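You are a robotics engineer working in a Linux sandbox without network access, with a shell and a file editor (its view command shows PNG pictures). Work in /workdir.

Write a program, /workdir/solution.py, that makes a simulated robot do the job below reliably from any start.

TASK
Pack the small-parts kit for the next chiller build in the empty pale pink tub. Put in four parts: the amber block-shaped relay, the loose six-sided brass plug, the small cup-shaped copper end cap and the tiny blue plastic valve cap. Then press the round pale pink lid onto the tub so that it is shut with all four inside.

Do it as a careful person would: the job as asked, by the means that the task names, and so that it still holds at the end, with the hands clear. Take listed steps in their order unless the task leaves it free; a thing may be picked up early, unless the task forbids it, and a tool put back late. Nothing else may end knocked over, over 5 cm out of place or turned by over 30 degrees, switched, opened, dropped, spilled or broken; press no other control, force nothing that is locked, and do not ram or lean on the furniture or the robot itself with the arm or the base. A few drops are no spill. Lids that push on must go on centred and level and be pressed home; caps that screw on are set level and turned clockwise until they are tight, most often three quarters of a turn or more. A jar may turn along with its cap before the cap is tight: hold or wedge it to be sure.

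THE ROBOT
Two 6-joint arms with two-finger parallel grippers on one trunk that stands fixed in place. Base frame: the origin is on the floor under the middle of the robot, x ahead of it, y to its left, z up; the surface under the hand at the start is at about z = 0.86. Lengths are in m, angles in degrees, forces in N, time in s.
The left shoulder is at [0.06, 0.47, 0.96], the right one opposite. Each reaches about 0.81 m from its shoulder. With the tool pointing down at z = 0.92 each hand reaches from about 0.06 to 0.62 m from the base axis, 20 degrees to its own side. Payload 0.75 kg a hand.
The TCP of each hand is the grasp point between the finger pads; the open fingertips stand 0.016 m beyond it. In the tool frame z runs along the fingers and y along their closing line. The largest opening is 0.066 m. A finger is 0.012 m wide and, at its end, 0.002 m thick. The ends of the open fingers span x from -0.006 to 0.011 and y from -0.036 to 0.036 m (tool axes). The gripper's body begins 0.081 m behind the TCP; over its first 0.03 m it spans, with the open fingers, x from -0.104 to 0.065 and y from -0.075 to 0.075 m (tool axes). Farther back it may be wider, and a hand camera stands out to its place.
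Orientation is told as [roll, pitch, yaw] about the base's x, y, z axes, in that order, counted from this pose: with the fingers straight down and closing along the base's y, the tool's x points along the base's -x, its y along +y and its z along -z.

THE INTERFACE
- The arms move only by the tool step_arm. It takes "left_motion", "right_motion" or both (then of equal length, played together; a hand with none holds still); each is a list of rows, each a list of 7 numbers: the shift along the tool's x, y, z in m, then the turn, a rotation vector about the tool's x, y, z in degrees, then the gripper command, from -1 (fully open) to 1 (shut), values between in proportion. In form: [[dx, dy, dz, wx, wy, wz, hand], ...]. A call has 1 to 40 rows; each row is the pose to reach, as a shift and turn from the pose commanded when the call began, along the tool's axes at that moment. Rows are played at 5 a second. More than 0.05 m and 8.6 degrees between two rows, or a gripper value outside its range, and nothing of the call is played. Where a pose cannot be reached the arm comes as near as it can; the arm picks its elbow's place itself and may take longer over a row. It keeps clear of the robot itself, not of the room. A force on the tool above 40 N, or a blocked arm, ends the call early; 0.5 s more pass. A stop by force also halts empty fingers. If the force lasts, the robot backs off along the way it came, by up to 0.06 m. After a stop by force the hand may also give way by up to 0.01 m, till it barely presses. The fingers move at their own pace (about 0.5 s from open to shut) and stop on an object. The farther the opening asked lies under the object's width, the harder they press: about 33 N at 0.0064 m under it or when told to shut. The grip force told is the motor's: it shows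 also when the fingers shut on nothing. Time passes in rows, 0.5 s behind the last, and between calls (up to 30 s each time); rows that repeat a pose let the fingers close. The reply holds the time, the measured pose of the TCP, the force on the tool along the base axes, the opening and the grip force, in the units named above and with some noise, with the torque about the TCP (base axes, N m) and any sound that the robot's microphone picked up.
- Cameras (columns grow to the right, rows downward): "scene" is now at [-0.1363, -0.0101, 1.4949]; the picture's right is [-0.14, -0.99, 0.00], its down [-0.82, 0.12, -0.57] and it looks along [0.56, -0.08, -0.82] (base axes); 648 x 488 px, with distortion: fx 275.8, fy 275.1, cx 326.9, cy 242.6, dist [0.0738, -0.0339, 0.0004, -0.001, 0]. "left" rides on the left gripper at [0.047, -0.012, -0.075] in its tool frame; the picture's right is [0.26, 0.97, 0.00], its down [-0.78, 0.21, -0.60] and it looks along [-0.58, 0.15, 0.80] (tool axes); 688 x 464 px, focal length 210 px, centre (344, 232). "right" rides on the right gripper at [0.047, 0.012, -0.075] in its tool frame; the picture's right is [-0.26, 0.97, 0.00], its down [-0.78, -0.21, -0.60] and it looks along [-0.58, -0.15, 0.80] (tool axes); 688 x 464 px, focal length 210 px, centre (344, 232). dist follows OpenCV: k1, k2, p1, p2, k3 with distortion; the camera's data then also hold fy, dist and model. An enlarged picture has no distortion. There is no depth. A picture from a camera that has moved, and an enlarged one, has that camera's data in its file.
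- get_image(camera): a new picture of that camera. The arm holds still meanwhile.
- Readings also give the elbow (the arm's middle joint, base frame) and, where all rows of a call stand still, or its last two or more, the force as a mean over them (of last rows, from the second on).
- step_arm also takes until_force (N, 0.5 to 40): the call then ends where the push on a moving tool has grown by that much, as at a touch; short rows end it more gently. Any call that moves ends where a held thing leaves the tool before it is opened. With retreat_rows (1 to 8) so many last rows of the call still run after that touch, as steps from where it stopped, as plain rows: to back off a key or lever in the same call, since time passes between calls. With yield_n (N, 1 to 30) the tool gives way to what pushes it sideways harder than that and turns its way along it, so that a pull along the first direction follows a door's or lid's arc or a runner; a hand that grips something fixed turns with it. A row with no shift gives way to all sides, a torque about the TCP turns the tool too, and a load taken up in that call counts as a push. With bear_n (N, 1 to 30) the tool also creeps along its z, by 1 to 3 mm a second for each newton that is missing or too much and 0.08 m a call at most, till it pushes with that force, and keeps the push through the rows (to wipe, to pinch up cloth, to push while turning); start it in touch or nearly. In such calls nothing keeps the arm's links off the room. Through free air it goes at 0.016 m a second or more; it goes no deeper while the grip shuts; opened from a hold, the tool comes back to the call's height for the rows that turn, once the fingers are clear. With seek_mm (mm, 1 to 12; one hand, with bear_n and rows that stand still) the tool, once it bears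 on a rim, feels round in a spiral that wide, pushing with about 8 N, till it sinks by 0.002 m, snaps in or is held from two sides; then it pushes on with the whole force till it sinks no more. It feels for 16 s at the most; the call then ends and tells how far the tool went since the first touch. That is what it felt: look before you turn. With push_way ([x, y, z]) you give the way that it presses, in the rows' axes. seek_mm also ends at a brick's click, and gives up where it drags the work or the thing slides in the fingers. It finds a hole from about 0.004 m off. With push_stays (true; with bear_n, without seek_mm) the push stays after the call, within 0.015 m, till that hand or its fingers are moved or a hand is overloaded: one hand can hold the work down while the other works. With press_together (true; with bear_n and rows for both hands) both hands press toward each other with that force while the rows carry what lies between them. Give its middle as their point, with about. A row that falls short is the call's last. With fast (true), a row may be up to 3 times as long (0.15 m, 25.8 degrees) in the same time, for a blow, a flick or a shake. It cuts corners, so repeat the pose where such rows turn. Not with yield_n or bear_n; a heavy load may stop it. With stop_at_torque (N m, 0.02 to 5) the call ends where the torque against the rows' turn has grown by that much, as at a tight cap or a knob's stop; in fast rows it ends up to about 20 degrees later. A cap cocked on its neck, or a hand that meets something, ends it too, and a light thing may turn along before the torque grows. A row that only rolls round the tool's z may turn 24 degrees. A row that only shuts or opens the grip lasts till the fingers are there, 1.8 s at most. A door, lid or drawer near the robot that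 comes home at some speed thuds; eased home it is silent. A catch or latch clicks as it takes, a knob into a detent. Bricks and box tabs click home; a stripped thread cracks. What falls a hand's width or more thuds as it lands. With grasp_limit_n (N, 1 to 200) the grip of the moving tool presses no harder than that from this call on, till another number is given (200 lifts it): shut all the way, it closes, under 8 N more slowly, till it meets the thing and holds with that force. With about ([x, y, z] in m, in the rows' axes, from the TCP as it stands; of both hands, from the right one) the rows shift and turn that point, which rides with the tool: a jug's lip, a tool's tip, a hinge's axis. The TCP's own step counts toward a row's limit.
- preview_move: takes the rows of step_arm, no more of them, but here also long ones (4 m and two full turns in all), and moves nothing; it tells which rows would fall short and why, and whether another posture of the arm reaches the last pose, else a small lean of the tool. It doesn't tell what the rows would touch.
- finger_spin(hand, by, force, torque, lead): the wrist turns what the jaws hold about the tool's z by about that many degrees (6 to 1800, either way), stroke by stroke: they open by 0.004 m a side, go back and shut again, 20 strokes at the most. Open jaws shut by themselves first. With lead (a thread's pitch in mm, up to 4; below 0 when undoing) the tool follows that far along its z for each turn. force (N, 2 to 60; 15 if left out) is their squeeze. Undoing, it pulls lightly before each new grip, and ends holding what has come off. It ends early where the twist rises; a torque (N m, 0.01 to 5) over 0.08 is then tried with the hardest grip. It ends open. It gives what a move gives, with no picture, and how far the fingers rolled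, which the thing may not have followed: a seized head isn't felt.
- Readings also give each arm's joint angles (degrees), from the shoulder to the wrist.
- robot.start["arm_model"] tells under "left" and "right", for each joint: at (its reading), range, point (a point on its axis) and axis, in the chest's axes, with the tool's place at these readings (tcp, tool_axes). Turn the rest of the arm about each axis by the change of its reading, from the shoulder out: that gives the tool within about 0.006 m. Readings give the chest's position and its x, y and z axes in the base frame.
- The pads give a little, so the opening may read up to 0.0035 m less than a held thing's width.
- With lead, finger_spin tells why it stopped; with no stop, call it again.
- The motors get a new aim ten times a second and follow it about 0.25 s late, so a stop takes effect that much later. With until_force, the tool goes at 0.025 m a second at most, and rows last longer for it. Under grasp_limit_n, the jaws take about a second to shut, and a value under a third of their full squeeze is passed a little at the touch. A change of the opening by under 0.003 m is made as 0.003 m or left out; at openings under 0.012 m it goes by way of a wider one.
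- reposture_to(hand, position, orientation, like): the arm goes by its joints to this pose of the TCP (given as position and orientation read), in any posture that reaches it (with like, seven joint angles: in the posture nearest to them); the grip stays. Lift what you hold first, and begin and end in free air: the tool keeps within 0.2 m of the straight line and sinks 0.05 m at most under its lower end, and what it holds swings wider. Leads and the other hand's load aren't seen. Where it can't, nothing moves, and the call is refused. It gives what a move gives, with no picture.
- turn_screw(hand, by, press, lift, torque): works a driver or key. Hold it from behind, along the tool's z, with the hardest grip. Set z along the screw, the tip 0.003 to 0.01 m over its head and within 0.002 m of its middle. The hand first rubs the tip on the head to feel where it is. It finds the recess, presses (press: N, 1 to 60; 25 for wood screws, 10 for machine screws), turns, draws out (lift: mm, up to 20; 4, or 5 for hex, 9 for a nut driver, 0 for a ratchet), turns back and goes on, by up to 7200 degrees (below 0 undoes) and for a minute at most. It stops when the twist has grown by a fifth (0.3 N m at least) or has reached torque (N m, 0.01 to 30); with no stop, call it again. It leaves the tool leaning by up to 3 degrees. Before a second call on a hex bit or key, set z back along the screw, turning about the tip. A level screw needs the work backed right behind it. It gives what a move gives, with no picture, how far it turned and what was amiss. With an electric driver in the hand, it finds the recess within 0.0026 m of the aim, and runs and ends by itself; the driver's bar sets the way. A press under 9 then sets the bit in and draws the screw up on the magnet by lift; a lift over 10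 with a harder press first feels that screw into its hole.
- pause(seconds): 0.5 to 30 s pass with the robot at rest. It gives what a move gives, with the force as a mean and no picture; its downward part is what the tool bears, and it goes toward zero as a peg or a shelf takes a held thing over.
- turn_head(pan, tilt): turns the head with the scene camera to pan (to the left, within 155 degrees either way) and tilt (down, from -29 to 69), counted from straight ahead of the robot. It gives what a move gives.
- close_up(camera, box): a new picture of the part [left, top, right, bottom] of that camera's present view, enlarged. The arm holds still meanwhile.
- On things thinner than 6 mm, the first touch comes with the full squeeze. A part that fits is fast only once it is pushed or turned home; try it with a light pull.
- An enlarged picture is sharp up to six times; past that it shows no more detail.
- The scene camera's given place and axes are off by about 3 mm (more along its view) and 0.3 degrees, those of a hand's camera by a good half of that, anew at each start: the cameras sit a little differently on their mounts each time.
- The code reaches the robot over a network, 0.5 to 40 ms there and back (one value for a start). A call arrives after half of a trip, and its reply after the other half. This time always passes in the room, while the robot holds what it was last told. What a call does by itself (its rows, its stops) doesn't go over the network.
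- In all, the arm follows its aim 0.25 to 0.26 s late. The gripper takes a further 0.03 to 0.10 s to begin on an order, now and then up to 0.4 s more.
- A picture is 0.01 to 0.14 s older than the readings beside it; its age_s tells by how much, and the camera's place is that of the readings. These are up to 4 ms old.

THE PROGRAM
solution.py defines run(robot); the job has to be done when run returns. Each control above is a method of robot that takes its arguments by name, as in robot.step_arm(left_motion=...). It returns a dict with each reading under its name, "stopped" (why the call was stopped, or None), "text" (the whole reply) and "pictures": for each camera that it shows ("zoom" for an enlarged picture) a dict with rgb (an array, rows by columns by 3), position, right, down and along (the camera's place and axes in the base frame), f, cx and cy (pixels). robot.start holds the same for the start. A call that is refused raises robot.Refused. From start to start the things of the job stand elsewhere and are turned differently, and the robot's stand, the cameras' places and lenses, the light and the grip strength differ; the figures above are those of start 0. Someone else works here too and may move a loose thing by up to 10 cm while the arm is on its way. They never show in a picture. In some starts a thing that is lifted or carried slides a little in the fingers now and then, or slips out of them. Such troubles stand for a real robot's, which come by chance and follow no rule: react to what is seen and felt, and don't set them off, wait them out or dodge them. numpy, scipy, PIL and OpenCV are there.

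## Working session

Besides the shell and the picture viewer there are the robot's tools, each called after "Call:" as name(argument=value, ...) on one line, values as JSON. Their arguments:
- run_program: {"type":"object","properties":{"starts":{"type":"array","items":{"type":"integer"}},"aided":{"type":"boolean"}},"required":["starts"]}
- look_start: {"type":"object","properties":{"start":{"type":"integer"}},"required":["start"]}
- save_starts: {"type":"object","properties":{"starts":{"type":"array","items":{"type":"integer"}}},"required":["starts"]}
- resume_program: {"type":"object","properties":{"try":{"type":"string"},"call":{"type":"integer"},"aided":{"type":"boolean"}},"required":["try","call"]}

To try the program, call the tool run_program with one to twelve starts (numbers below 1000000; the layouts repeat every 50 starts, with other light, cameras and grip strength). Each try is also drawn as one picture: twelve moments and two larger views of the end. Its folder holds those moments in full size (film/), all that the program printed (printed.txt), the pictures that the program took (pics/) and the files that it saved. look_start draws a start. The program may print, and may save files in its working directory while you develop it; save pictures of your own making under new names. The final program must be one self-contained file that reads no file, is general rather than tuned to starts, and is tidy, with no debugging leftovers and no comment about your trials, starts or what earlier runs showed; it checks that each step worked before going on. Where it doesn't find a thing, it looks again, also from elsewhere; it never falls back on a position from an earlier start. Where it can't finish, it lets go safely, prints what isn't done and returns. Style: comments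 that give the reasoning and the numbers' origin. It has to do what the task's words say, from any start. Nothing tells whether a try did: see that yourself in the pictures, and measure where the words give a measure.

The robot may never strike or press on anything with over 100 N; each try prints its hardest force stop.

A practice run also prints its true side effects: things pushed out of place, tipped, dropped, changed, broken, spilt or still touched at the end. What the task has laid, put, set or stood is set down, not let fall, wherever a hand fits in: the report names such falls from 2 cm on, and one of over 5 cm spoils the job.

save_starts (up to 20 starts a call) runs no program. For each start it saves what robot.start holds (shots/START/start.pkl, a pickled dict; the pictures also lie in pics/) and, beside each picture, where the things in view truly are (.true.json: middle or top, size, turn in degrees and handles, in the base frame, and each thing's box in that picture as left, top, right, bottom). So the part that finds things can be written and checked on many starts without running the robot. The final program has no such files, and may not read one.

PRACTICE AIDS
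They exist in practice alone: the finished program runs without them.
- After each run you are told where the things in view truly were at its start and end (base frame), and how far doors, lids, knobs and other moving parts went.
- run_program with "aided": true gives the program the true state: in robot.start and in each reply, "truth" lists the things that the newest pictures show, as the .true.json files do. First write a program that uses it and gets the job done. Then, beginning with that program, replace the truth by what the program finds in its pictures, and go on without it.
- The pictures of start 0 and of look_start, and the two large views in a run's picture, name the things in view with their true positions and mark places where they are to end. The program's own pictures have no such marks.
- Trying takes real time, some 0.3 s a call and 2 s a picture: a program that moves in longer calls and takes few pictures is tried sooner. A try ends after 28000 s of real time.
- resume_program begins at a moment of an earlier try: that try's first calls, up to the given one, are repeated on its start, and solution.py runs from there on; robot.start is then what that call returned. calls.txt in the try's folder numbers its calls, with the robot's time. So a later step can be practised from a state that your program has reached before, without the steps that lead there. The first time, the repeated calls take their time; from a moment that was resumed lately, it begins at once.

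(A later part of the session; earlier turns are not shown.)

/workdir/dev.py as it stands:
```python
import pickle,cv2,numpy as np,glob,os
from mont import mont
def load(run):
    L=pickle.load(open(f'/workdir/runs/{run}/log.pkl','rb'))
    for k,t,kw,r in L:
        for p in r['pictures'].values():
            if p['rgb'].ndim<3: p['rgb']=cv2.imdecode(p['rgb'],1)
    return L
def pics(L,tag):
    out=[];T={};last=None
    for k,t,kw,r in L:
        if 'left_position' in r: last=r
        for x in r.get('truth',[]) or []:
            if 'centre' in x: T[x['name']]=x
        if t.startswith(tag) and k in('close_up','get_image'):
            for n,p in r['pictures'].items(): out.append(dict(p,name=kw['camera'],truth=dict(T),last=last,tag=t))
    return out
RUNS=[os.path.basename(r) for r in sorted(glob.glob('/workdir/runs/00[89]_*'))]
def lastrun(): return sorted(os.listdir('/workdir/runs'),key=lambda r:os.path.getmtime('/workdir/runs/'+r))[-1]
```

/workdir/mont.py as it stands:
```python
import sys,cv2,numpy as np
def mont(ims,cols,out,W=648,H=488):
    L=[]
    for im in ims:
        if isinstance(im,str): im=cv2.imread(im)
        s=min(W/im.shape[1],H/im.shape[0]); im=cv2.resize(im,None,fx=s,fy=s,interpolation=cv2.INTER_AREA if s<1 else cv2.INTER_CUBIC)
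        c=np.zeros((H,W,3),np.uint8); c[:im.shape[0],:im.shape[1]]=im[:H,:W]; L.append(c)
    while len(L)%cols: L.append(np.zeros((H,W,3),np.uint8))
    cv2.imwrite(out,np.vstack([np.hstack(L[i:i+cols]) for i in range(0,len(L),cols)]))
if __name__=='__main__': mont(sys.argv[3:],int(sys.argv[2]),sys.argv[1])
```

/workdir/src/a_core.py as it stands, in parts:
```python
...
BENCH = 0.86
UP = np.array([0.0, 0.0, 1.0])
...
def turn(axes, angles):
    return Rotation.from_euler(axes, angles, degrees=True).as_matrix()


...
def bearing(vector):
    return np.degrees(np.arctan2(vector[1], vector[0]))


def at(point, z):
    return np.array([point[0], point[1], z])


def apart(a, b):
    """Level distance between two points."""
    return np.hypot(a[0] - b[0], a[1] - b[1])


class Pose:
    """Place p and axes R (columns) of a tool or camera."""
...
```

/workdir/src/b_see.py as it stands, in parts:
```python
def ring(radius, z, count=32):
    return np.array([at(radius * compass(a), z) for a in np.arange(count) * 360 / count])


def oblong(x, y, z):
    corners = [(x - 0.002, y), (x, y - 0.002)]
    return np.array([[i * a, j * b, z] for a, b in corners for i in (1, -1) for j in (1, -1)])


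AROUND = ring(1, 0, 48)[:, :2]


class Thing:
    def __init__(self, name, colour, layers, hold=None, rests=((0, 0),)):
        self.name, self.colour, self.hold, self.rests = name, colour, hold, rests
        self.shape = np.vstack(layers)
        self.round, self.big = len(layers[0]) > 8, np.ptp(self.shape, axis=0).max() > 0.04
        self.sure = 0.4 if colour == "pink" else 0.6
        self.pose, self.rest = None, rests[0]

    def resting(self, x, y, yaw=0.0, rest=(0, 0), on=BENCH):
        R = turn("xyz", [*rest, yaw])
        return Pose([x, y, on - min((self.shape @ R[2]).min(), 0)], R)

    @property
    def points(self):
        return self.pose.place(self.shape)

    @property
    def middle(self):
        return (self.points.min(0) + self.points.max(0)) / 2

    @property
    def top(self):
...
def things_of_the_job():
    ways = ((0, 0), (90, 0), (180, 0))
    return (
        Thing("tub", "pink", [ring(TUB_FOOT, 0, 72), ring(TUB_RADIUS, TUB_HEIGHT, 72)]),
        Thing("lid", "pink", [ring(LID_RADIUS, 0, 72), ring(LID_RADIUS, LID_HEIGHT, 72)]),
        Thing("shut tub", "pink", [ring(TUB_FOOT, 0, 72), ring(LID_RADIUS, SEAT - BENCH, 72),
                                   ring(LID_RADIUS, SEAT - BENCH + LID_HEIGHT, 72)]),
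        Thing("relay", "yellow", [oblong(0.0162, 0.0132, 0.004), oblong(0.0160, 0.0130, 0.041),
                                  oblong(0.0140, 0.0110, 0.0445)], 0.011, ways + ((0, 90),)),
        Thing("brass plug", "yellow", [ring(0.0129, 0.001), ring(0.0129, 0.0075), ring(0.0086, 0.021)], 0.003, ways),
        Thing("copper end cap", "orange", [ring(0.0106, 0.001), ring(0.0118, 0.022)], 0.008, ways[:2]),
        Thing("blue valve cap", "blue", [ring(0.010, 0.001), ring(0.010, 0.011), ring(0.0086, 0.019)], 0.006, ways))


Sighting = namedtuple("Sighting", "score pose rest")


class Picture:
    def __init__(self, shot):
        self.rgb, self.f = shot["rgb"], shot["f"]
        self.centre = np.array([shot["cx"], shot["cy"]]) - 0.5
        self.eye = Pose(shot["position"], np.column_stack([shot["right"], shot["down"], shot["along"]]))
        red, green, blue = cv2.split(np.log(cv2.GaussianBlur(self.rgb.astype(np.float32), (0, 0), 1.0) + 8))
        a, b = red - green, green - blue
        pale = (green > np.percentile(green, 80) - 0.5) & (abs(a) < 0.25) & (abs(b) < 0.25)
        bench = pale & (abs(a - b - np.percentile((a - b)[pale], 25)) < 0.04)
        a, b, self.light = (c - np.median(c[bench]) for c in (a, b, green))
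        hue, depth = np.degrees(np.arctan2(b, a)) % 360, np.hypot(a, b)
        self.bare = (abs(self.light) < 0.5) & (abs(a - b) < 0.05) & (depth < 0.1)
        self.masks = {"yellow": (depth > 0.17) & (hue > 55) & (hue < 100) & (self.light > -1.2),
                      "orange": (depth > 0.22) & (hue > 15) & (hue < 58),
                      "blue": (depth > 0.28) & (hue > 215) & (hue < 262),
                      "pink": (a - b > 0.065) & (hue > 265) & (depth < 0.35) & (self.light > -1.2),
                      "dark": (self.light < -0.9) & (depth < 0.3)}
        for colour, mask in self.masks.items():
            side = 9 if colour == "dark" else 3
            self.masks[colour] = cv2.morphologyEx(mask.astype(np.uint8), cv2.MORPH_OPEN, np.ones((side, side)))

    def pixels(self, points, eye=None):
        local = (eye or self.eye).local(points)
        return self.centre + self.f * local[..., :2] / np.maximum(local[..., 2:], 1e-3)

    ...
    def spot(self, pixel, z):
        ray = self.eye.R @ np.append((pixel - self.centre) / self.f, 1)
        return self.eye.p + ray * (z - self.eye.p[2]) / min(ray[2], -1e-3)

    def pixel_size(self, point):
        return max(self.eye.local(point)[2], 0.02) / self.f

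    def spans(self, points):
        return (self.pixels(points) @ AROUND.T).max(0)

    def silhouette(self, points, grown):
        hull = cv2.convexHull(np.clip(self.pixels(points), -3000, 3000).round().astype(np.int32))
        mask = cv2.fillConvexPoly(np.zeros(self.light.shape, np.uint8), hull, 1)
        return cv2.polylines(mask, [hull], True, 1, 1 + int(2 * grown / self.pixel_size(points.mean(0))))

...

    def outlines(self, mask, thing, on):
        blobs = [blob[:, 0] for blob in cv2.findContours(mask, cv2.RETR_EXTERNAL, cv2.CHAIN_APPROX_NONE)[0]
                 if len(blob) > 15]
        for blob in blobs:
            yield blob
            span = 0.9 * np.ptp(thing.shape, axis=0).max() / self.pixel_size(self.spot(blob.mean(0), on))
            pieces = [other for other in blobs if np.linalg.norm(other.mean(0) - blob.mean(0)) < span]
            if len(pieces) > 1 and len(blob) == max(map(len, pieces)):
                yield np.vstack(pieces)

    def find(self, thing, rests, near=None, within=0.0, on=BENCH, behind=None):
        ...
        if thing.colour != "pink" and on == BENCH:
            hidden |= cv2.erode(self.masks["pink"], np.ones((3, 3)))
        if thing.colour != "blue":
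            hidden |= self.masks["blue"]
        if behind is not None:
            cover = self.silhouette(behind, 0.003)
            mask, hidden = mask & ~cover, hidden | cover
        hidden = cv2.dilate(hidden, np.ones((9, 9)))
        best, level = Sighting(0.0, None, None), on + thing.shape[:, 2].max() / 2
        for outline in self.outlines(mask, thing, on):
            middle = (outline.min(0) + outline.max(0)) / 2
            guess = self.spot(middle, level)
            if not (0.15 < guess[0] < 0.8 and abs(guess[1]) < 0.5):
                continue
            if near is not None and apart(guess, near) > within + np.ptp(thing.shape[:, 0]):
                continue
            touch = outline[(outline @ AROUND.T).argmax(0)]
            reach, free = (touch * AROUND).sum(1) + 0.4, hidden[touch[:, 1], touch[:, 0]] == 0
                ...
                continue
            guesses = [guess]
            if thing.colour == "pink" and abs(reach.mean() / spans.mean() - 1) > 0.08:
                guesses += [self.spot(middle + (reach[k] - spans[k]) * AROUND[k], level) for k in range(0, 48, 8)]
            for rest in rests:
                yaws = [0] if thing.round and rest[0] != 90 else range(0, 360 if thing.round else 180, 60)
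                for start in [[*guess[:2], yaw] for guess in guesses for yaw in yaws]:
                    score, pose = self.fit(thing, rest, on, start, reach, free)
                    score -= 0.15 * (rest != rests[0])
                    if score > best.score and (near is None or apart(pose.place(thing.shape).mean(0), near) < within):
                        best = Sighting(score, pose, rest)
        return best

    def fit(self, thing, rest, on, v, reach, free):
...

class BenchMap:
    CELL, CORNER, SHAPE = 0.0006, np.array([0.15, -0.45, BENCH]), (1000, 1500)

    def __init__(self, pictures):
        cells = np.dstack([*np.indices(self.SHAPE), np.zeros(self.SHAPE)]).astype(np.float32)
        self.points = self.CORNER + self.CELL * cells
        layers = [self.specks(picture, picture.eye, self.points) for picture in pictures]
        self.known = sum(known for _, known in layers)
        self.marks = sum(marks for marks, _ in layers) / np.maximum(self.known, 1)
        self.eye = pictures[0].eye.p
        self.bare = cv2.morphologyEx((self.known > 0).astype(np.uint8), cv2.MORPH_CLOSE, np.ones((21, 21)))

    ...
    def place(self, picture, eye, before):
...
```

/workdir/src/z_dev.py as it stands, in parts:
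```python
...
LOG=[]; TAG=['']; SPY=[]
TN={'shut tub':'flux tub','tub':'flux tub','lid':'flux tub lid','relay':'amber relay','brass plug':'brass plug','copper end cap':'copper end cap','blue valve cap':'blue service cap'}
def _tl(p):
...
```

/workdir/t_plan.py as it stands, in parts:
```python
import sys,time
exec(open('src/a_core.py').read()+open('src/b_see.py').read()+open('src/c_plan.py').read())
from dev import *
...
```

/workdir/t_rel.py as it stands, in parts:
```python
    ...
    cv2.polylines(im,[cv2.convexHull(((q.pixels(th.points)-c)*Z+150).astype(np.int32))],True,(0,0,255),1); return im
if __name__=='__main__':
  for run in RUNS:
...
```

```bash
cd /workdir; python3 - <<'E'
import re
p='src/b_see.py'; s=open(p).read()
s=s.replace('''        R = turn("xyz", [*rest, yaw])
''','''        R = turn("xyz", [*rest, 0 if self.round and rest[0] != 90 else yaw])
''')
s=s.replace('''            self.masks[colour] = cv2.morphologyEx(mask.astype(np.uint8), cv2.MORPH_OPEN, np.ones((side, side)))
''','''            self.masks[colour] = cv2.morphologyEx(mask.astype(np.uint8), cv2.MORPH_OPEN, np.ones((side, side)))
        _, labels, stats, _ = cv2.connectedComponentsWithStats(self.masks["dark"])
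        self.masks["dark"] &= stats[labels, cv2.CC_STAT_AREA] > 4000
''')
s=s.replace('''        best, level = Sighting(0.0, None, None), on + thing.shape[:, 2].max() / 2
''','''        sightings, level = [Sighting(0.0, None, thing.rest)], on + thing.shape[:, 2].max() / 2
''')
s=s.replace('''                    score -= 0.15 * (rest != rests[0])
                    if score > best.score and (near is None or apart(pose.place(thing.shape).mean(0), near) < within):
                        best = Sighting(score, pose, rest)
        return best
''','''                    if near is None or apart(pose.place(thing.shape).mean(0), near) < within:
                        sightings.append(Sighting(score, pose, rest))
        return thing.likeliest(sightings)
''')
s=s.replace('''    @property
    def points(self):''','''    def likeliest(self, sightings):
        return max(sightings, key=lambda sighting: sighting.score + 0.15 * (sighting.rest == self.rest))

    @property
    def points(self):''')
open(p,'w').write(s)
E
cat > t_find.py <<'E'
import sys,time
exec(open('src/a_core.py').read()+open('src/b_see.py').read())
from dev import *
np.set_printoptions(precision=1,suppress=True,linewidth=200)
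TN={'tub':'flux tub','lid':'flux tub lid','relay':'amber relay','brass plug':'brass plug','copper end cap':'copper end cap','blue valve cap':'blue service cap'}
def tiles(run):
    L=load(run); P=pics(L,'tile')
    if not P: P=[p for p in pics(L,'') if p['name']=='scene'][1:10]
    TT=pics(L,'')[-1]['truth']; TT.update(P[-1]['truth']); return P,TT
if __name__=='__main__':
  for run in sys.argv[1:] or RUNS:
    P,TT=tiles(run); t0=time.time()
    Q=[Picture(p) for p in P]; o=[]; ths=[t for t in things_of_the_job() if t.name!='shut tub']
    for th in ths:
        good=[];bad=[]; t=TT.get(TN[th.name]); S=[]
        for q in Q:
            sc,pose,rest=s=q.find(th,th.rests,behind=ths[0].points if th.name!='tub' else None); S.append(s)
            if pose is None: continue
            th.pose=pose
            ok=t and apart(th.middle,t['centre'])<.015
            (good if ok else bad).append((round(sc,2),('' if rest==(0,0) else '*')+('' if ok else '@%d,%d'%tuple(th.middle[:2]*100))))
        th.pose=th.likeliest(S).pose
        o.append('%s %.2f%s/%.2f%s'%(th.name[:3],*max(good+[(0,'')]),*max(bad+[(0,'')])))
    print(run,*o,'%.1f'%(time.time()-t0))
E
python3 t_find.py 008_start12 008_start9 009_start1 009_start11 009_start2 009_start24 009_start31 009_start39 009_start6 009_start7 017_start0
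cat > t2.py <<'E'
exec(open('t_find.py').read().split("if __name__")[0])
run=sys.argv[1]; L=load(run); T={}
for i,(k,t,kw,r) in enumerate(L):
    for x in r.get('truth',[]) or []:
        if 'centre' in x: T[x['name']]=x
    if str(i) in sys.argv[3:]:
        q=Picture(list(r['pictures'].values())[0]); th=[t for t in things_of_the_job() if t.name.startswith(sys.argv[2])][0]; t=T[TN[th.name]]
        print(i,kw['camera'],np.array(t['centre'])*1000,t['tilt'],t['yaw'],end=' | ')
        for rest in th.rests:
            s=q.find(th,[rest],t['centre'],.05)
            if s.pose: th.pose=s.pose; print(rest,'%.2f'%s.score,th.middle[:2]*1000,end='; ')
        print()
E
python3 t2.py 017_start1 relay 57 59 62 71 75 78 84 89 93;  python3 t2.py 017_start0 relay 62 65 77 81 84 88 91
```

```text
008_start12 tub 0.55/0.00 lid 0.60/0.00 rel 0.83/0.14@70,-44 bra 0.87/0.41*@59,-14 cop 0.98/0.08@74,16 blu 0.95/0.36*@16,33 3.1
008_start9 tub 0.75/0.12@46,-25 lid 0.96/0.00 rel 0.81/0.26@19,-13 bra 0.93/0.53*@19,-14 cop 0.99/0.00 blu 0.96/0.00 3.4
009_start1 tub 0.97/0.11@46,-19 lid 0.96/0.00 rel 0.90/0.24@74,-39 bra 0.91/0.47@62,41 cop 0.99/0.28*@73,-42 blu 0.90/0.00 1.9
009_start11 tub 0.61/0.00 lid 0.76/0.00 rel 0.90/0.04@69,-41 bra 0.91/0.46@57,40 cop 0.99/0.24@71,-41 blu 0.90/0.35*@16,33 2.6
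009_start2 tub 0.71/0.00 lid 0.82/0.00 rel 0.79/0.06@36,15 bra 0.90/0.47@57,36 cop 0.98/0.40*@68,-43 blu 0.91/0.37*@16,31 2.5
009_start24 tub 0.96/0.00 lid 0.75/0.00 rel 0.93/0.00 bra 0.90/0.43@57,40 cop 0.98/0.06@73,17 blu 0.84/0.36*@16,33 2.4
009_start31 tub 0.97/0.12@46,-24 lid 0.99/0.00 rel 0.83/0.00 bra 0.90/0.39*@64,-18 cop 0.94/0.23*@73,-43 blu 0.92/0.00 2.3
009_start39 tub 0.86/0.00 lid 0.74/0.00 rel 0.84/0.23*@69,-40 bra 0.87/0.41*@59,-13 cop 0.99/0.47*@69,-40 blu 0.91/0.35*@16,33 2.9
009_start6 tub 0.56/0.00 lid 0.77/0.00 rel 0.82/0.17@69,-44 bra 0.91/0.49@57,35 cop 0.99/0.39*@68,-43 blu 0.95/0.36*@16,31 2.6
009_start7 tub 0.61/0.11@46,-24 lid 0.92/0.00 rel 0.92/0.16@74,-45 bra 0.93/0.48@63,36 cop 0.00/0.27*@74,-44 blu 0.98/0.00 1.7
017_start0 tub 0.97/0.16@45,-24 lid 0.90/0.00 rel 0.59/0.25@62,35 bra 0.94/0.49@61,35 cop 1.00/0.27@72,-6 blu 0.94/0.00 2.8
57 scene [ 538. -284.  882.] 0 -23.0 | (0, 0) 0.96 [ 537.9 -281. ]; (90, 0) 0.37 [ 550.1 -285.4]; (180, 0) 0.95 [ 538.8 -281.3]; (0, 90) 0.84 [ 546.5 -284. ]; 
59 right [ 538. -284.  882.] 0 -23.0 | (0, 0) 0.58 [ 535.  -285.9]; (180, 0) 0.66 [ 535.  -286.5]; (0, 90) 0.29 [ 532.4 -285.1]; 
62 right [ 538. -284.  882.] 0 -23.0 | (0, 0) 0.67 [ 536.3 -286.6]; (180, 0) 0.75 [ 536.3 -286.9]; (0, 90) 0.30 [ 533.7 -285.1]; 
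71 scene [ 540. -236.  874.] 90 -6.0 | (0, 0) 0.19 [ 527.8 -227.9]; (90, 0) 0.45 [ 540.  -232.3]; (180, 0) 0.29 [ 528.3 -228.2]; (0, 90) 0.53 [ 536.3 -229.1]; 
75 scene [ 540. -236.  874.] 90 -6.0 | (0, 0) 0.23 [ 529.4 -227.2]; (90, 0) 0.43 [ 540.9 -230. ]; (180, 0) 0.24 [ 529.9 -227. ]; (0, 90) 0.51 [ 536.8 -228.2]; 
78 scene [ 540. -236.  874.] 90 -6.0 | (0, 0) 0.17 [ 529.1 -226.9]; (90, 0) 0.43 [ 539.6 -230.6]; (180, 0) 0.17 [ 529.5 -226.8]; (0, 90) 0.52 [ 536.4 -228. ]; 
84 left [ 540. -236.  874.] 90 -6.0 | (0, 0) 0.05 [ 535.1 -192.6]; (90, 0) 0.65 [ 550.9 -207.2]; (180, 0) 0.24 [ 533.8 -192.3]; (0, 90) 0.42 [ 544.1 -199.2]; 
89 right [ 540. -236.  874.] 90 -6.0 | (0, 0) 0.37 [ 527.6 -231.9]; (90, 0) 0.67 [ 535.4 -235.7]; (180, 0) 0.40 [ 527.7 -231.9]; (0, 90) 0.51 [ 533. -233.]; 
93 right [ 540. -236.  874.] 90 -6.0 | (0, 0) 0.48 [ 533.1 -235.1]; (90, 0) 0.66 [ 536.9 -233.7]; (180, 0) 0.49 [ 533.2 -235.5]; (0, 90) 0.63 [ 535.9 -232.9]; 
62 right [ 450. -124.  882.] 0 -111.0 | (0, 0) 0.50 [ 445.4 -118.7]; (180, 0) 0.57 [ 445.5 -119. ]; (0, 90) 0.29 [ 443.8 -117.7]; 
65 right [ 450. -124.  882.] 0 -111.0 | (0, 0) 0.52 [ 446.9 -123.8]; (180, 0) 0.54 [ 446.8 -124. ]; (0, 90) 0.20 [ 444.5 -123.6]; 
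77 scene [ 471. -167.  874.] 90 -110.0 | (0, 0) 0.15 [ 456.  -159.3]; (90, 0) 0.16 [ 465.8 -161.9]; (180, 0) 0.18 [ 456.3 -159.5]; 
81 scene [ 471. -167.  874.] 90 -110.0 | (0, 0) 0.65 [ 457.3 -159.8]; (90, 0) 0.67 [ 468.4 -162.1]; (180, 0) 0.62 [ 457.7 -159.8]; (0, 90) 0.57 [ 464.  -161.7]; 
84 scene [ 471. -167.  874.] 90 -110.0 | (0, 0) 0.65 [ 457.1 -159.8]; (90, 0) 0.61 [ 468.1 -162.1]; (180, 0) 0.63 [ 457.5 -159.8]; (0, 90) 0.51 [ 463.5 -161.8]; 
88 right [ 471. -167.  874.] 90 -110.0 | (0, 0) 0.51 [ 466.5 -159.8]; (90, 0) 0.47 [ 469.4 -158.3]; (180, 0) 0.53 [ 466.2 -159.7]; (0, 90) 0.60 [ 469.1 -158.9]; 
91 right [ 471. -167.  874.] 90 -110.0 | (0, 0) 0.54 [ 470.5 -165.1]; (90, 0) 0.45 [ 467.  -160.7]; (180, 0) 0.57 [ 470.6 -165.2]; (0, 90) 0.37 [ 467.3 -162.1]; 
```

```bash
cd /workdir; cat > t3.py <<'E'
exec(open('t_find.py').read().split("if __name__")[0])
ims=[]; name=sys.argv[1]
for spec in sys.argv[2:]:
  run,idx=spec.split(':'); idx=idx.split(','); L=load(run); T={}
  for i,(k,t,kw,r) in enumerate(L):
    for x in r.get('truth',[]) or []:
        if 'centre' in x: T[x['name']]=x
    if str(i) in idx:
        q=Picture(list(r['pictures'].values())[0]); th=[t for t in things_of_the_job() if t.name.startswith(name)][0]; t=T[TN[th.name]]
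        s=q.find(th,th.rests,t['centre'],.05); c=np.array(t['centre'])
        if s.pose: th.pose=s.pose; c=th.middle
        u,v=q.pixels(c); w=(.04 if not th.colour=='pink' else .1)/q.pixel_size(c); k=130/w
        M=np.array([[k,0,130-k*u],[0,k,130-k*v]]); im=cv2.warpAffine(q.rgb[...,::-1].copy(),M,(260,260),flags=cv2.INTER_CUBIC); raw=im.copy()
        for col,bgr in((th.colour,(0,255,0)),('orange',(0,0,255)),('dark',(255,0,255))):
            m=cv2.warpAffine(q.masks[col]*255,M,(260,260))>127; cv2.drawContours(im,cv2.findContours(m.astype(np.uint8),cv2.RETR_LIST,cv2.CHAIN_APPROX_NONE)[0],-1,bgr,1)
        if s.pose: cv2.polylines(im,[cv2.convexHull((q.pixels(th.points)*k+M[:,2]).round().astype(np.int32))],True,(255,0,0),1)
        cv2.putText(im,'%d %.2f %s'%(i,s.score,s.rest),(3,15),0,.5,(0,0,0),1); ims+=[raw,im]
mont(ims,6,'v/a.png',260,260)
E
python3 t3.py relay 017_start1:57,59,62,78,89,93 017_start0:41,62,65,81,88,91
```

```text
(no output)
```

View /workdir/v/a.png

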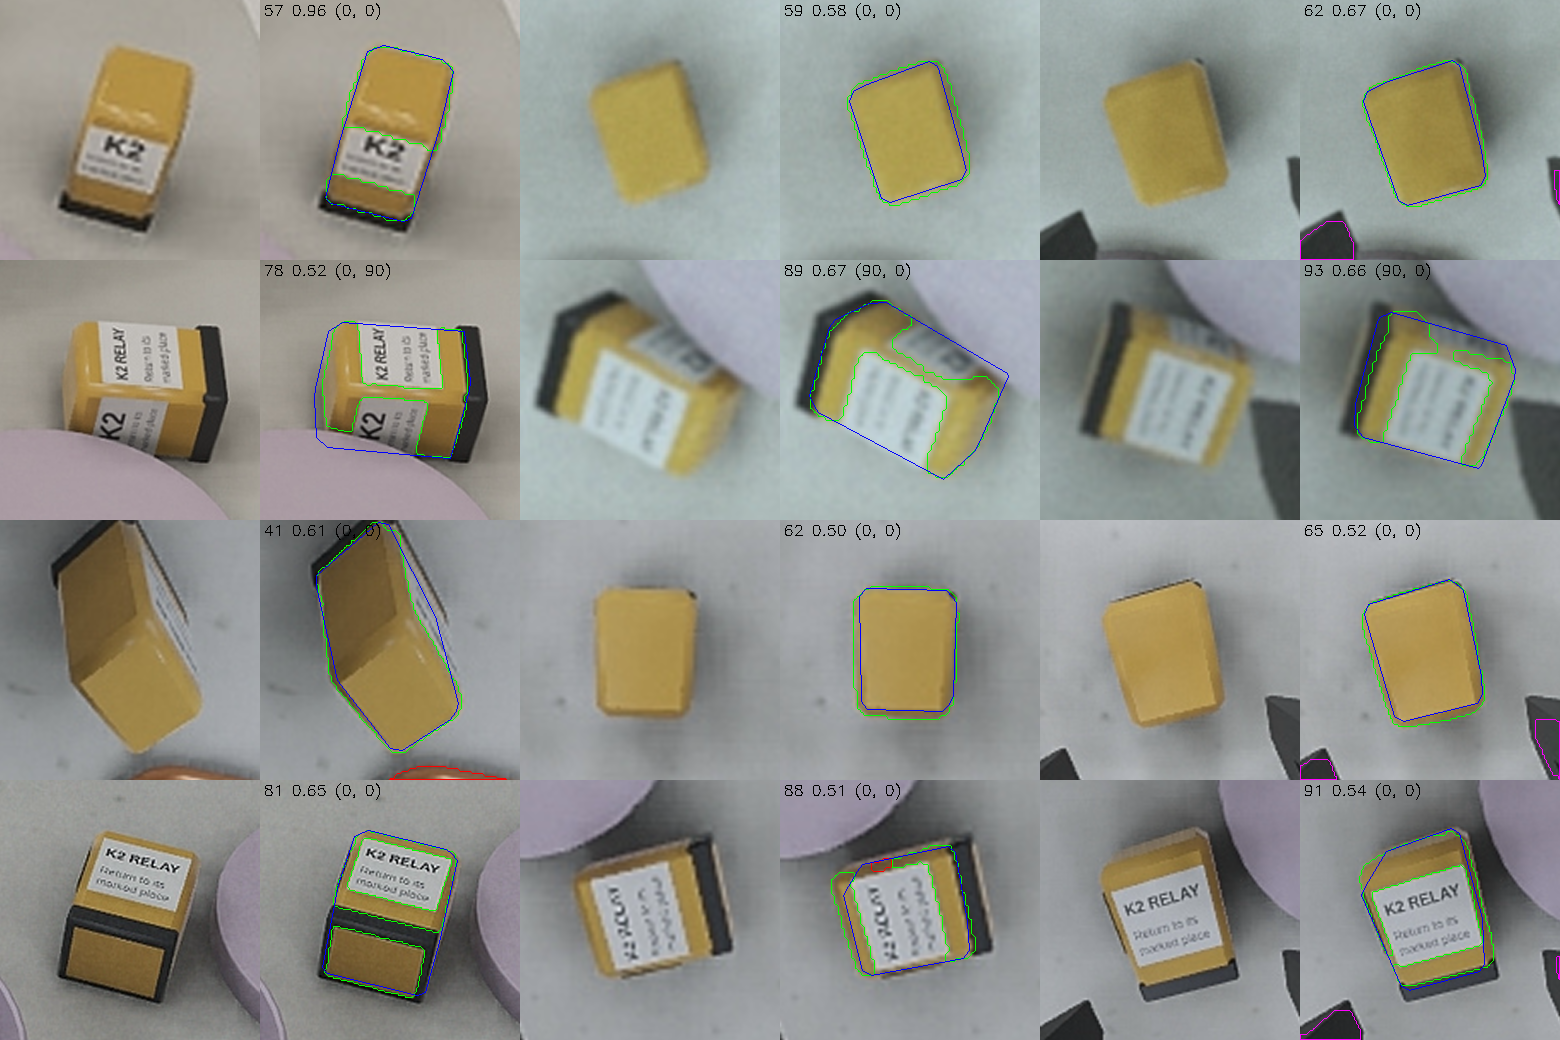

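```bash
cd /workdir; python3 - <<'E'
import json,glob
d=json.load(open(glob.glob('shots/0/pics/*scene*.true.json')[0])); d=d if isinstance(d,list) else d.get('things',d)
for x in d:
    if any(k in x['name'] for k in('relay','plug','cap')): print({k:x[k] for k in x if k in('name','size','centre')})
E
cat > t4.py <<'E'
exec(open('t_find.py').read().split("if __name__")[0])
from scipy.optimize import minimize
data=[]
for spec in '017_start1:11,36,39,57,59,62 017_start0:41,44,60,62,65 017_start6:12,22,25,43,45,49'.split():
  run,idx=spec.split(':'); idx=idx.split(','); L=load(run); T={}
  for i,(k,t,kw,r) in enumerate(L):
    for x in r.get('truth',[]) or []:
        if 'centre' in x: T[x['name']]=x
    if str(i) in idx and r['pictures']:
        q=Picture(list(r['pictures'].values())[0]); th=things_of_the_job()[3]; t=T['amber relay']
        s=q.find(th,[(0,0)],t['centre'],.03)
        if s.score>.4: data.append((q,s.pose))
for run in RUNS:
    P,TT=tiles(run); th=things_of_the_job()[3]
    S=[(q.find(th,[(0,0)]),q) for q in map(Picture,P[4:])]; s,q=max(S,key=lambda a:a[0].score); data.append((q,s.pose))
obs=[]
for q,pose in data:
    pts=pose.place(th.shape); m=q.masks['yellow']&q.silhouette(pts,.004); v,u=np.nonzero(m); obs.append((np.c_[u,v]@AROUND.T).max(0)+.4)
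def shape(p): 
    return np.vstack([oblong(p[0],p[1],p[2]),oblong(p[3],p[4],p[5]),oblong(p[6],p[7],p[8])])
def res(v):
    th.shape=shape(v[:9]); o=[]
    for k,((q,pose),r) in enumerate(zip(data,obs)):
        w=v[9+3*k:12+3*k]; size=q.pixel_size(pose.p+.02*UP); o.append((q.spans(th.resting(w[0],w[1],w[2]*1000).place(th.shape))-r)*size/(.0004+.7*size))
    return np.concatenate(o+[(v[8:9]-.044)*3000])
v=np.r_[.0162,.0132,.004,.016,.013,.041,.014,.011,.0445,np.concatenate([[*p.p[:2],bearing(p.R[:,0])/1000] for q,p in data])]
print(len(data),np.mean(1/(1+res(v)**4)))
f=least_squares(res,v,loss='cauchy',x_scale=.001,max_nfev=40); print(f.x[:9]*1000,np.mean(1/(1+f.fun**4)))
print((1/(1+f.fun[:-1]**4)).reshape(-1,48).mean(1)*100)
E
python3 t4.py
```

```text
{'name': 'amber relay', 'centre': [0.662, -0.106, 0.882], 'size': [0.034, 0.028, 0.045]}
{'name': 'brass plug', 'centre': [0.419, 0.021, 0.871], 'size': [0.028, 0.024, 0.022]}
{'name': 'blue service cap', 'centre': [0.302, -0.161, 0.87], 'size': [0.022, 0.019, 0.02]}
{'name': 'copper end cap', 'centre': [0.432, 0.161, 0.871], 'size': [0.024, 0.023, 0.022]}
25 0.7538864947498477
[16.4 13.3  3.8 17.1 14.  38.1 15.5 12.6 42. ] 0.8603686086648259
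[72.3 82.9 96.7 95.8 95.1 73.2 57.  96.4 92.4 69.9 95.2 87.3 92.1 47.  80.8 92.  91.1 92.3 97.1 87.7 86.6 94.4 90.7 91.7 95. ]
```

```bash
cd /workdir; python3 - <<'E'
p='src/b_see.py'; s=open(p).read()
def rep(a,b,n=1):
    global s
    assert s.count(a)>=1,a
    s=s.replace(a,b)
rep('''        Thing("relay", "yellow", [oblong(0.0162, 0.0132, 0.004), oblong(0.0160, 0.0130, 0.041),
                                  oblong(0.0140, 0.0110, 0.0445)], 0.011, ways + ((0, 90),)),''',
'''        Thing("relay", "yellow", [oblong(0.0165, 0.0135, 0.004), oblong(0.0170, 0.0140, 0.039),
                                  oblong(0.0155, 0.0125, 0.043)], 0.010, (UPRIGHT, (90, 0), (0, 90))),''')
rep('''    ways = ((0, 0), (90, 0), (180, 0))''','''    ways = (UPRIGHT, (90, 0), (180, 0))''')
rep('''AROUND = ring(1, 0, 48)[:, :2]
''','''AROUND = ring(1, 0, 48)[:, :2]
UPRIGHT = (0, 0)
''')
rep('rests=((0, 0),)','rests=(UPRIGHT,)')
rep('''        self.sure = 0.4 if colour == "pink" else 0.6
        self.pose, self.rest = None, rests[0]
''','''        self.sure = 0.45 if self.big else 0.6
        self.pose, self.rest, self.rivals = None, UPRIGHT, []
''')
rep('''    def resting(self, x, y, yaw=0.0, rest=(0, 0), on=BENCH):''','''    def resting(self, x, y, yaw=0.0, rest=UPRIGHT):''')
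rep('''        return Pose([x, y, on - min((self.shape @ R[2]).min(), 0)], R)''','''        return Pose([x, y, BENCH - min((self.shape @ R[2]).min(), 0)], R)''')
rep('''    def likeliest(self, sightings):
        return max(sightings, key=lambda sighting: sighting.score + 0.15 * (sighting.rest == self.rest))

''','')
rep('''Sighting = namedtuple("Sighting", "score pose rest")
''','''Sighting = namedtuple("Sighting", "score pose rest middle")


def merit(sighting):
    return sighting.score + 0.15 * (sighting.rest == UPRIGHT and sighting.score > 0)
''')
a=s.index('    def outlines(self'); b=s.index('class BenchMap')
s=s[:a]+'''    def outlines(self, mask, thing):
        blobs = [blob[:, 0] for blob in cv2.findContours(mask, cv2.RETR_EXTERNAL, cv2.CHAIN_APPROX_NONE)[0]
                 if len(blob) > 15]
        for blob in blobs:
            yield blob
            span = 0.9 * np.ptp(thing.shape, axis=0).max() / self.pixel_size(self.spot(blob.mean(0), BENCH))
            pieces = [other for other in blobs if np.linalg.norm(other.mean(0) - blob.mean(0)) < span]
            if len(pieces) > 1 and len(blob) == max(map(len, pieces)):
                yield np.vstack(pieces)

    def find(self, thing, rest=UPRIGHT, near=None, within=0.0, behind=None):
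        mask, hidden = self.masks[thing.colour], np.pad(self.masks["dark"][1:-1, 1:-1], 1, constant_values=1)
        if thing.colour != "pink":
            hidden |= cv2.erode(self.masks["pink"], np.ones((3, 3)))
        if thing.colour != "blue":
            hidden |= self.masks["blue"]
        if behind is not None:
            cover = self.silhouette(behind, 0.003)
            mask, hidden = mask & ~cover, hidden | cover
        hidden = cv2.dilate(hidden, np.ones((9, 9)))
        best, level = Sighting(0.0, None, rest, None), BENCH + thing.shape[:, 2].max() / 2
        for outline in self.outlines(mask, thing):
            middle = (outline.min(0) + outline.max(0)) / 2
            guess = self.spot(middle, level)
            if not (0.15 < guess[0] < 0.8 and abs(guess[1]) < 0.5):
                continue
            if near is not None and apart(guess, near) > within + np.ptp(thing.shape[:, 0]):
                continue
            touch = outline[(outline @ AROUND.T).argmax(0)]
            reach, free = (touch * AROUND).sum(1) + 0.4, hidden[touch[:, 1], touch[:, 0]] == 0
            spans = self.spans(thing.resting(*guess[:2]).place(thing.shape))
            if not 0.5 < reach.mean() / spans.mean() < 1.8:
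                continue
            guesses = [guess]
            if thing.colour == "pink" and abs(reach.mean() / spans.mean() - 1) > 0.08:
                guesses += [self.spot(middle + (reach[k] - spans[k]) * AROUND[k], level) for k in range(0, 48, 8)]
            yaws = range(0, 360, 60) if 90 in rest else [0] if thing.round else [0, 60, 120]
            for guess, yaw in product(guesses, yaws):
                start = guess - thing.resting(0, 0, yaw, rest).place(thing.shape).mean(0)
                sighting = self.fit(thing, rest, [*start[:2], yaw], reach, free)
                if sighting.score > best.score and (near is None or apart(sighting.middle, near) < within):
                    best = sighting
        return best

    def fit(self, thing, rest, v, reach, free):
        size = self.pixel_size(at(v, BENCH + thing.shape[:, 2].max() / 2))
        slack = 0.0004 + 0.7 * size

        def gaps(v):
            gap = (self.spans(thing.resting(*v, rest).place(thing.shape)) - reach) * size / slack
            return np.where(free, gap, np.minimum(gap, 0))

        for scale in (3, 1):
            v = least_squares(gaps, v, loss="cauchy", f_scale=scale, x_scale=[1, 1, 3000], max_nfev=20).x
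        gap, pose = gaps(v), thing.resting(*v, rest)
        return Sighting(np.mean(free / (1 + gap ** 4)) - np.mean(gap > 2), pose, rest, pose.place(thing.shape).mean(0))


'''+s[b:]
open(p,'w').write(s)
E
sed -i 's/s=q.find(th,\[rest\],/s=q.find(th,rest,/' t2.py
sed -i "s/sc,pose,rest=s=q.find(th,th.rests,behind=\(.*\)); S.append(s)/sc,pose,rest,_=s=max([q.find(th,r,behind=\1) for r in th.rests],key=merit); S.append(s)/; s/th.likeliest(S)/max(S,key=merit)/" t_find.py
sed -i "s/s=q.find(th,th.rests,t\['centre'\],.05)/s=max([q.find(th,r,t['centre'],.05) for r in th.rests],key=merit)/" t3.py
python3 t2.py 017_start1 relay 57 59 62 71 75 78 84 89 93;  python3 t2.py 017_start0 relay 62 65 77 81 84 88 91; python3 t_find.py 008_start12 008_start9 009_start1 009_start11 009_start2 009_start24 009_start31 009_start39 009_start6 009_start7 017_start0
```

```text
57 scene [ 538. -284.  882.] 0 -23.0 | (0, 0) 0.94 [ 537.9 -280.9]; (90, 0) 0.27 [ 546.6 -284.8]; (0, 90) 0.95 [ 543.5 -283.7]; 
59 right [ 538. -284.  882.] 0 -23.0 | (0, 0) 0.96 [ 534.6 -286.1]; (90, 0) 0.11 [ 535.2 -281. ]; (0, 90) 0.26 [ 532.7 -285.2]; 
62 right [ 538. -284.  882.] 0 -23.0 | (0, 0) 0.94 [ 536.  -286.8]; (90, 0) 0.11 [ 535.8 -281.1]; (0, 90) 0.22 [ 534.  -285.2]; 
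71 scene [ 540. -236.  874.] 90 -6.0 | (0, 0) 0.28 [ 527.3 -227.3]; (90, 0) 0.57 [ 538.9 -230.8]; (0, 90) 0.56 [ 535.1 -229. ]; 
75 scene [ 540. -236.  874.] 90 -6.0 | (0, 0) 0.25 [ 529.  -226.7]; (90, 0) 0.58 [ 539.7 -229.9]; (0, 90) 0.57 [ 535.4 -229. ]; 
78 scene [ 540. -236.  874.] 90 -6.0 | (0, 0) 0.19 [ 528.7 -226.5]; (90, 0) 0.64 [ 539.3 -229.6]; (0, 90) 0.60 [ 535.4 -227.8]; 
84 left [ 540. -236.  874.] 90 -6.0 | (0, 0) 0.19 [ 531.2 -190.4]; (90, 0) 0.53 [ 549.7 -205.4]; (0, 90) 0.43 [ 542.2 -198.9]; 
89 right [ 540. -236.  874.] 90 -6.0 | (0, 0) 0.37 [ 527.7 -231.2]; (90, 0) 0.74 [ 534.8 -234.3]; (0, 90) 0.60 [ 532.2 -233.2]; 
93 right [ 540. -236.  874.] 90 -6.0 | (0, 0) 0.58 [ 533.1 -234.8]; (90, 0) 0.67 [ 536.6 -233.1]; (0, 90) 0.70 [ 535.5 -233.4]; 
62 right [ 450. -124.  882.] 0 -111.0 | (0, 0) 0.98 [ 444.8 -119.4]; (90, 0) 0.14 [ 439.8 -118.1]; (0, 90) 0.29 [ 443.9 -120.7]; 
65 right [ 450. -124.  882.] 0 -111.0 | (0, 0) 0.94 [ 446.1 -124.6]; (90, 0) 0.09 [ 441.1 -123.8]; (0, 90) 0.32 [ 444.9 -125.8]; 
77 scene [ 471. -167.  874.] 90 -110.0 | (0, 0) 0.08 [ 456.4 -159.7]; (90, 0) 0.11 [ 465.  -161.7]; (0, 90) 0.16 [ 462.9 -160.9]; 
81 scene [ 471. -167.  874.] 90 -110.0 | (0, 0) 0.60 [ 457.1 -159.9]; (90, 0) 0.69 [ 465.1 -162.2]; (0, 90) 0.59 [ 462.  -161.5]; 
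84 scene [ 471. -167.  874.] 90 -110.0 | (0, 0) 0.56 [ 456.8 -159.7]; (90, 0) 0.65 [ 464.8 -162.1]; (0, 90) 0.54 [ 461.5 -161.5]; 
88 right [ 471. -167.  874.] 90 -110.0 | (0, 0) 0.69 [ 466.9 -160.3]; (90, 0) 0.42 [ 470.3 -158.3]; (0, 90) 0.75 [ 468.7 -159.2]; 
91 right [ 471. -167.  874.] 90 -110.0 | (0, 0) 0.44 [ 470.4 -165.6]; (90, 0) 0.38 [ 467.2 -162.7]; (0, 90) 0.33 [ 467.8 -162.9]; 
008_start12 tub 0.55/0.00 lid 0.60/0.00 rel 0.93/0.15@70,-44 bra 0.87/0.41*@59,-14 cop 0.98/0.08@74,16 blu 0.95/0.36*@16,33 3.4
008_start9 tub 0.75/0.12@46,-25 lid 0.96/0.00 rel 0.89/0.41*@19,-14 bra 0.93/0.53*@19,-14 cop 0.99/0.00 blu 0.96/0.00 4.1
009_start1 tub 0.97/0.11@46,-19 lid 0.96/0.00 rel 0.80/0.24@74,-39 bra 0.91/0.47@62,41 cop 0.99/0.28*@73,-42 blu 0.90/0.00 2.2
009_start11 tub 0.61/0.00 lid 0.76/0.00 rel 0.87/0.24*@70,-40 bra 0.91/0.46@57,40 cop 0.99/0.24@71,-41 blu 0.90/0.35*@16,33 2.7
009_start2 tub 0.71/0.00 lid 0.82/0.00 rel 0.84/0.13@69,-45 bra 0.90/0.47@57,36 cop 0.98/0.39*@68,-43 blu 0.91/0.37*@16,31 2.8
009_start24 tub 0.96/0.00 lid 0.75/0.00 rel 0.72/0.00 bra 0.90/0.43@57,40 cop 0.98/0.06@73,17 blu 0.84/0.36*@16,33 2.6
009_start31 tub 0.97/0.12@46,-24 lid 0.99/0.00 rel 0.90/0.03@15,-8 bra 0.90/0.39*@64,-18 cop 0.94/0.23*@73,-43 blu 0.92/0.00 2.6
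009_start39 tub 0.86/0.00 lid 0.74/0.00 rel 0.94/0.24*@70,-40 bra 0.87/0.41*@59,-13 cop 0.99/0.47*@69,-40 blu 0.91/0.35*@16,33 3.0
009_start6 tub 0.56/0.00 lid 0.77/0.00 rel 0.92/0.22*@70,-45 bra 0.91/0.49@57,35 cop 0.99/0.39*@68,-43 blu 0.95/0.36*@16,31 2.7
009_start7 tub 0.61/0.11@46,-24 lid 0.92/0.00 rel 0.86/0.05@74,-45 bra 0.93/0.48@63,36 cop 0.00/0.27*@74,-44 blu 0.98/0.00 1.9
017_start0 tub 0.97/0.16@45,-24 lid 0.90/0.00 rel 0.59/0.24@62,35 bra 0.94/0.49@61,35 cop 1.00/0.27@72,-6 blu 0.94/0.00 3.0
```

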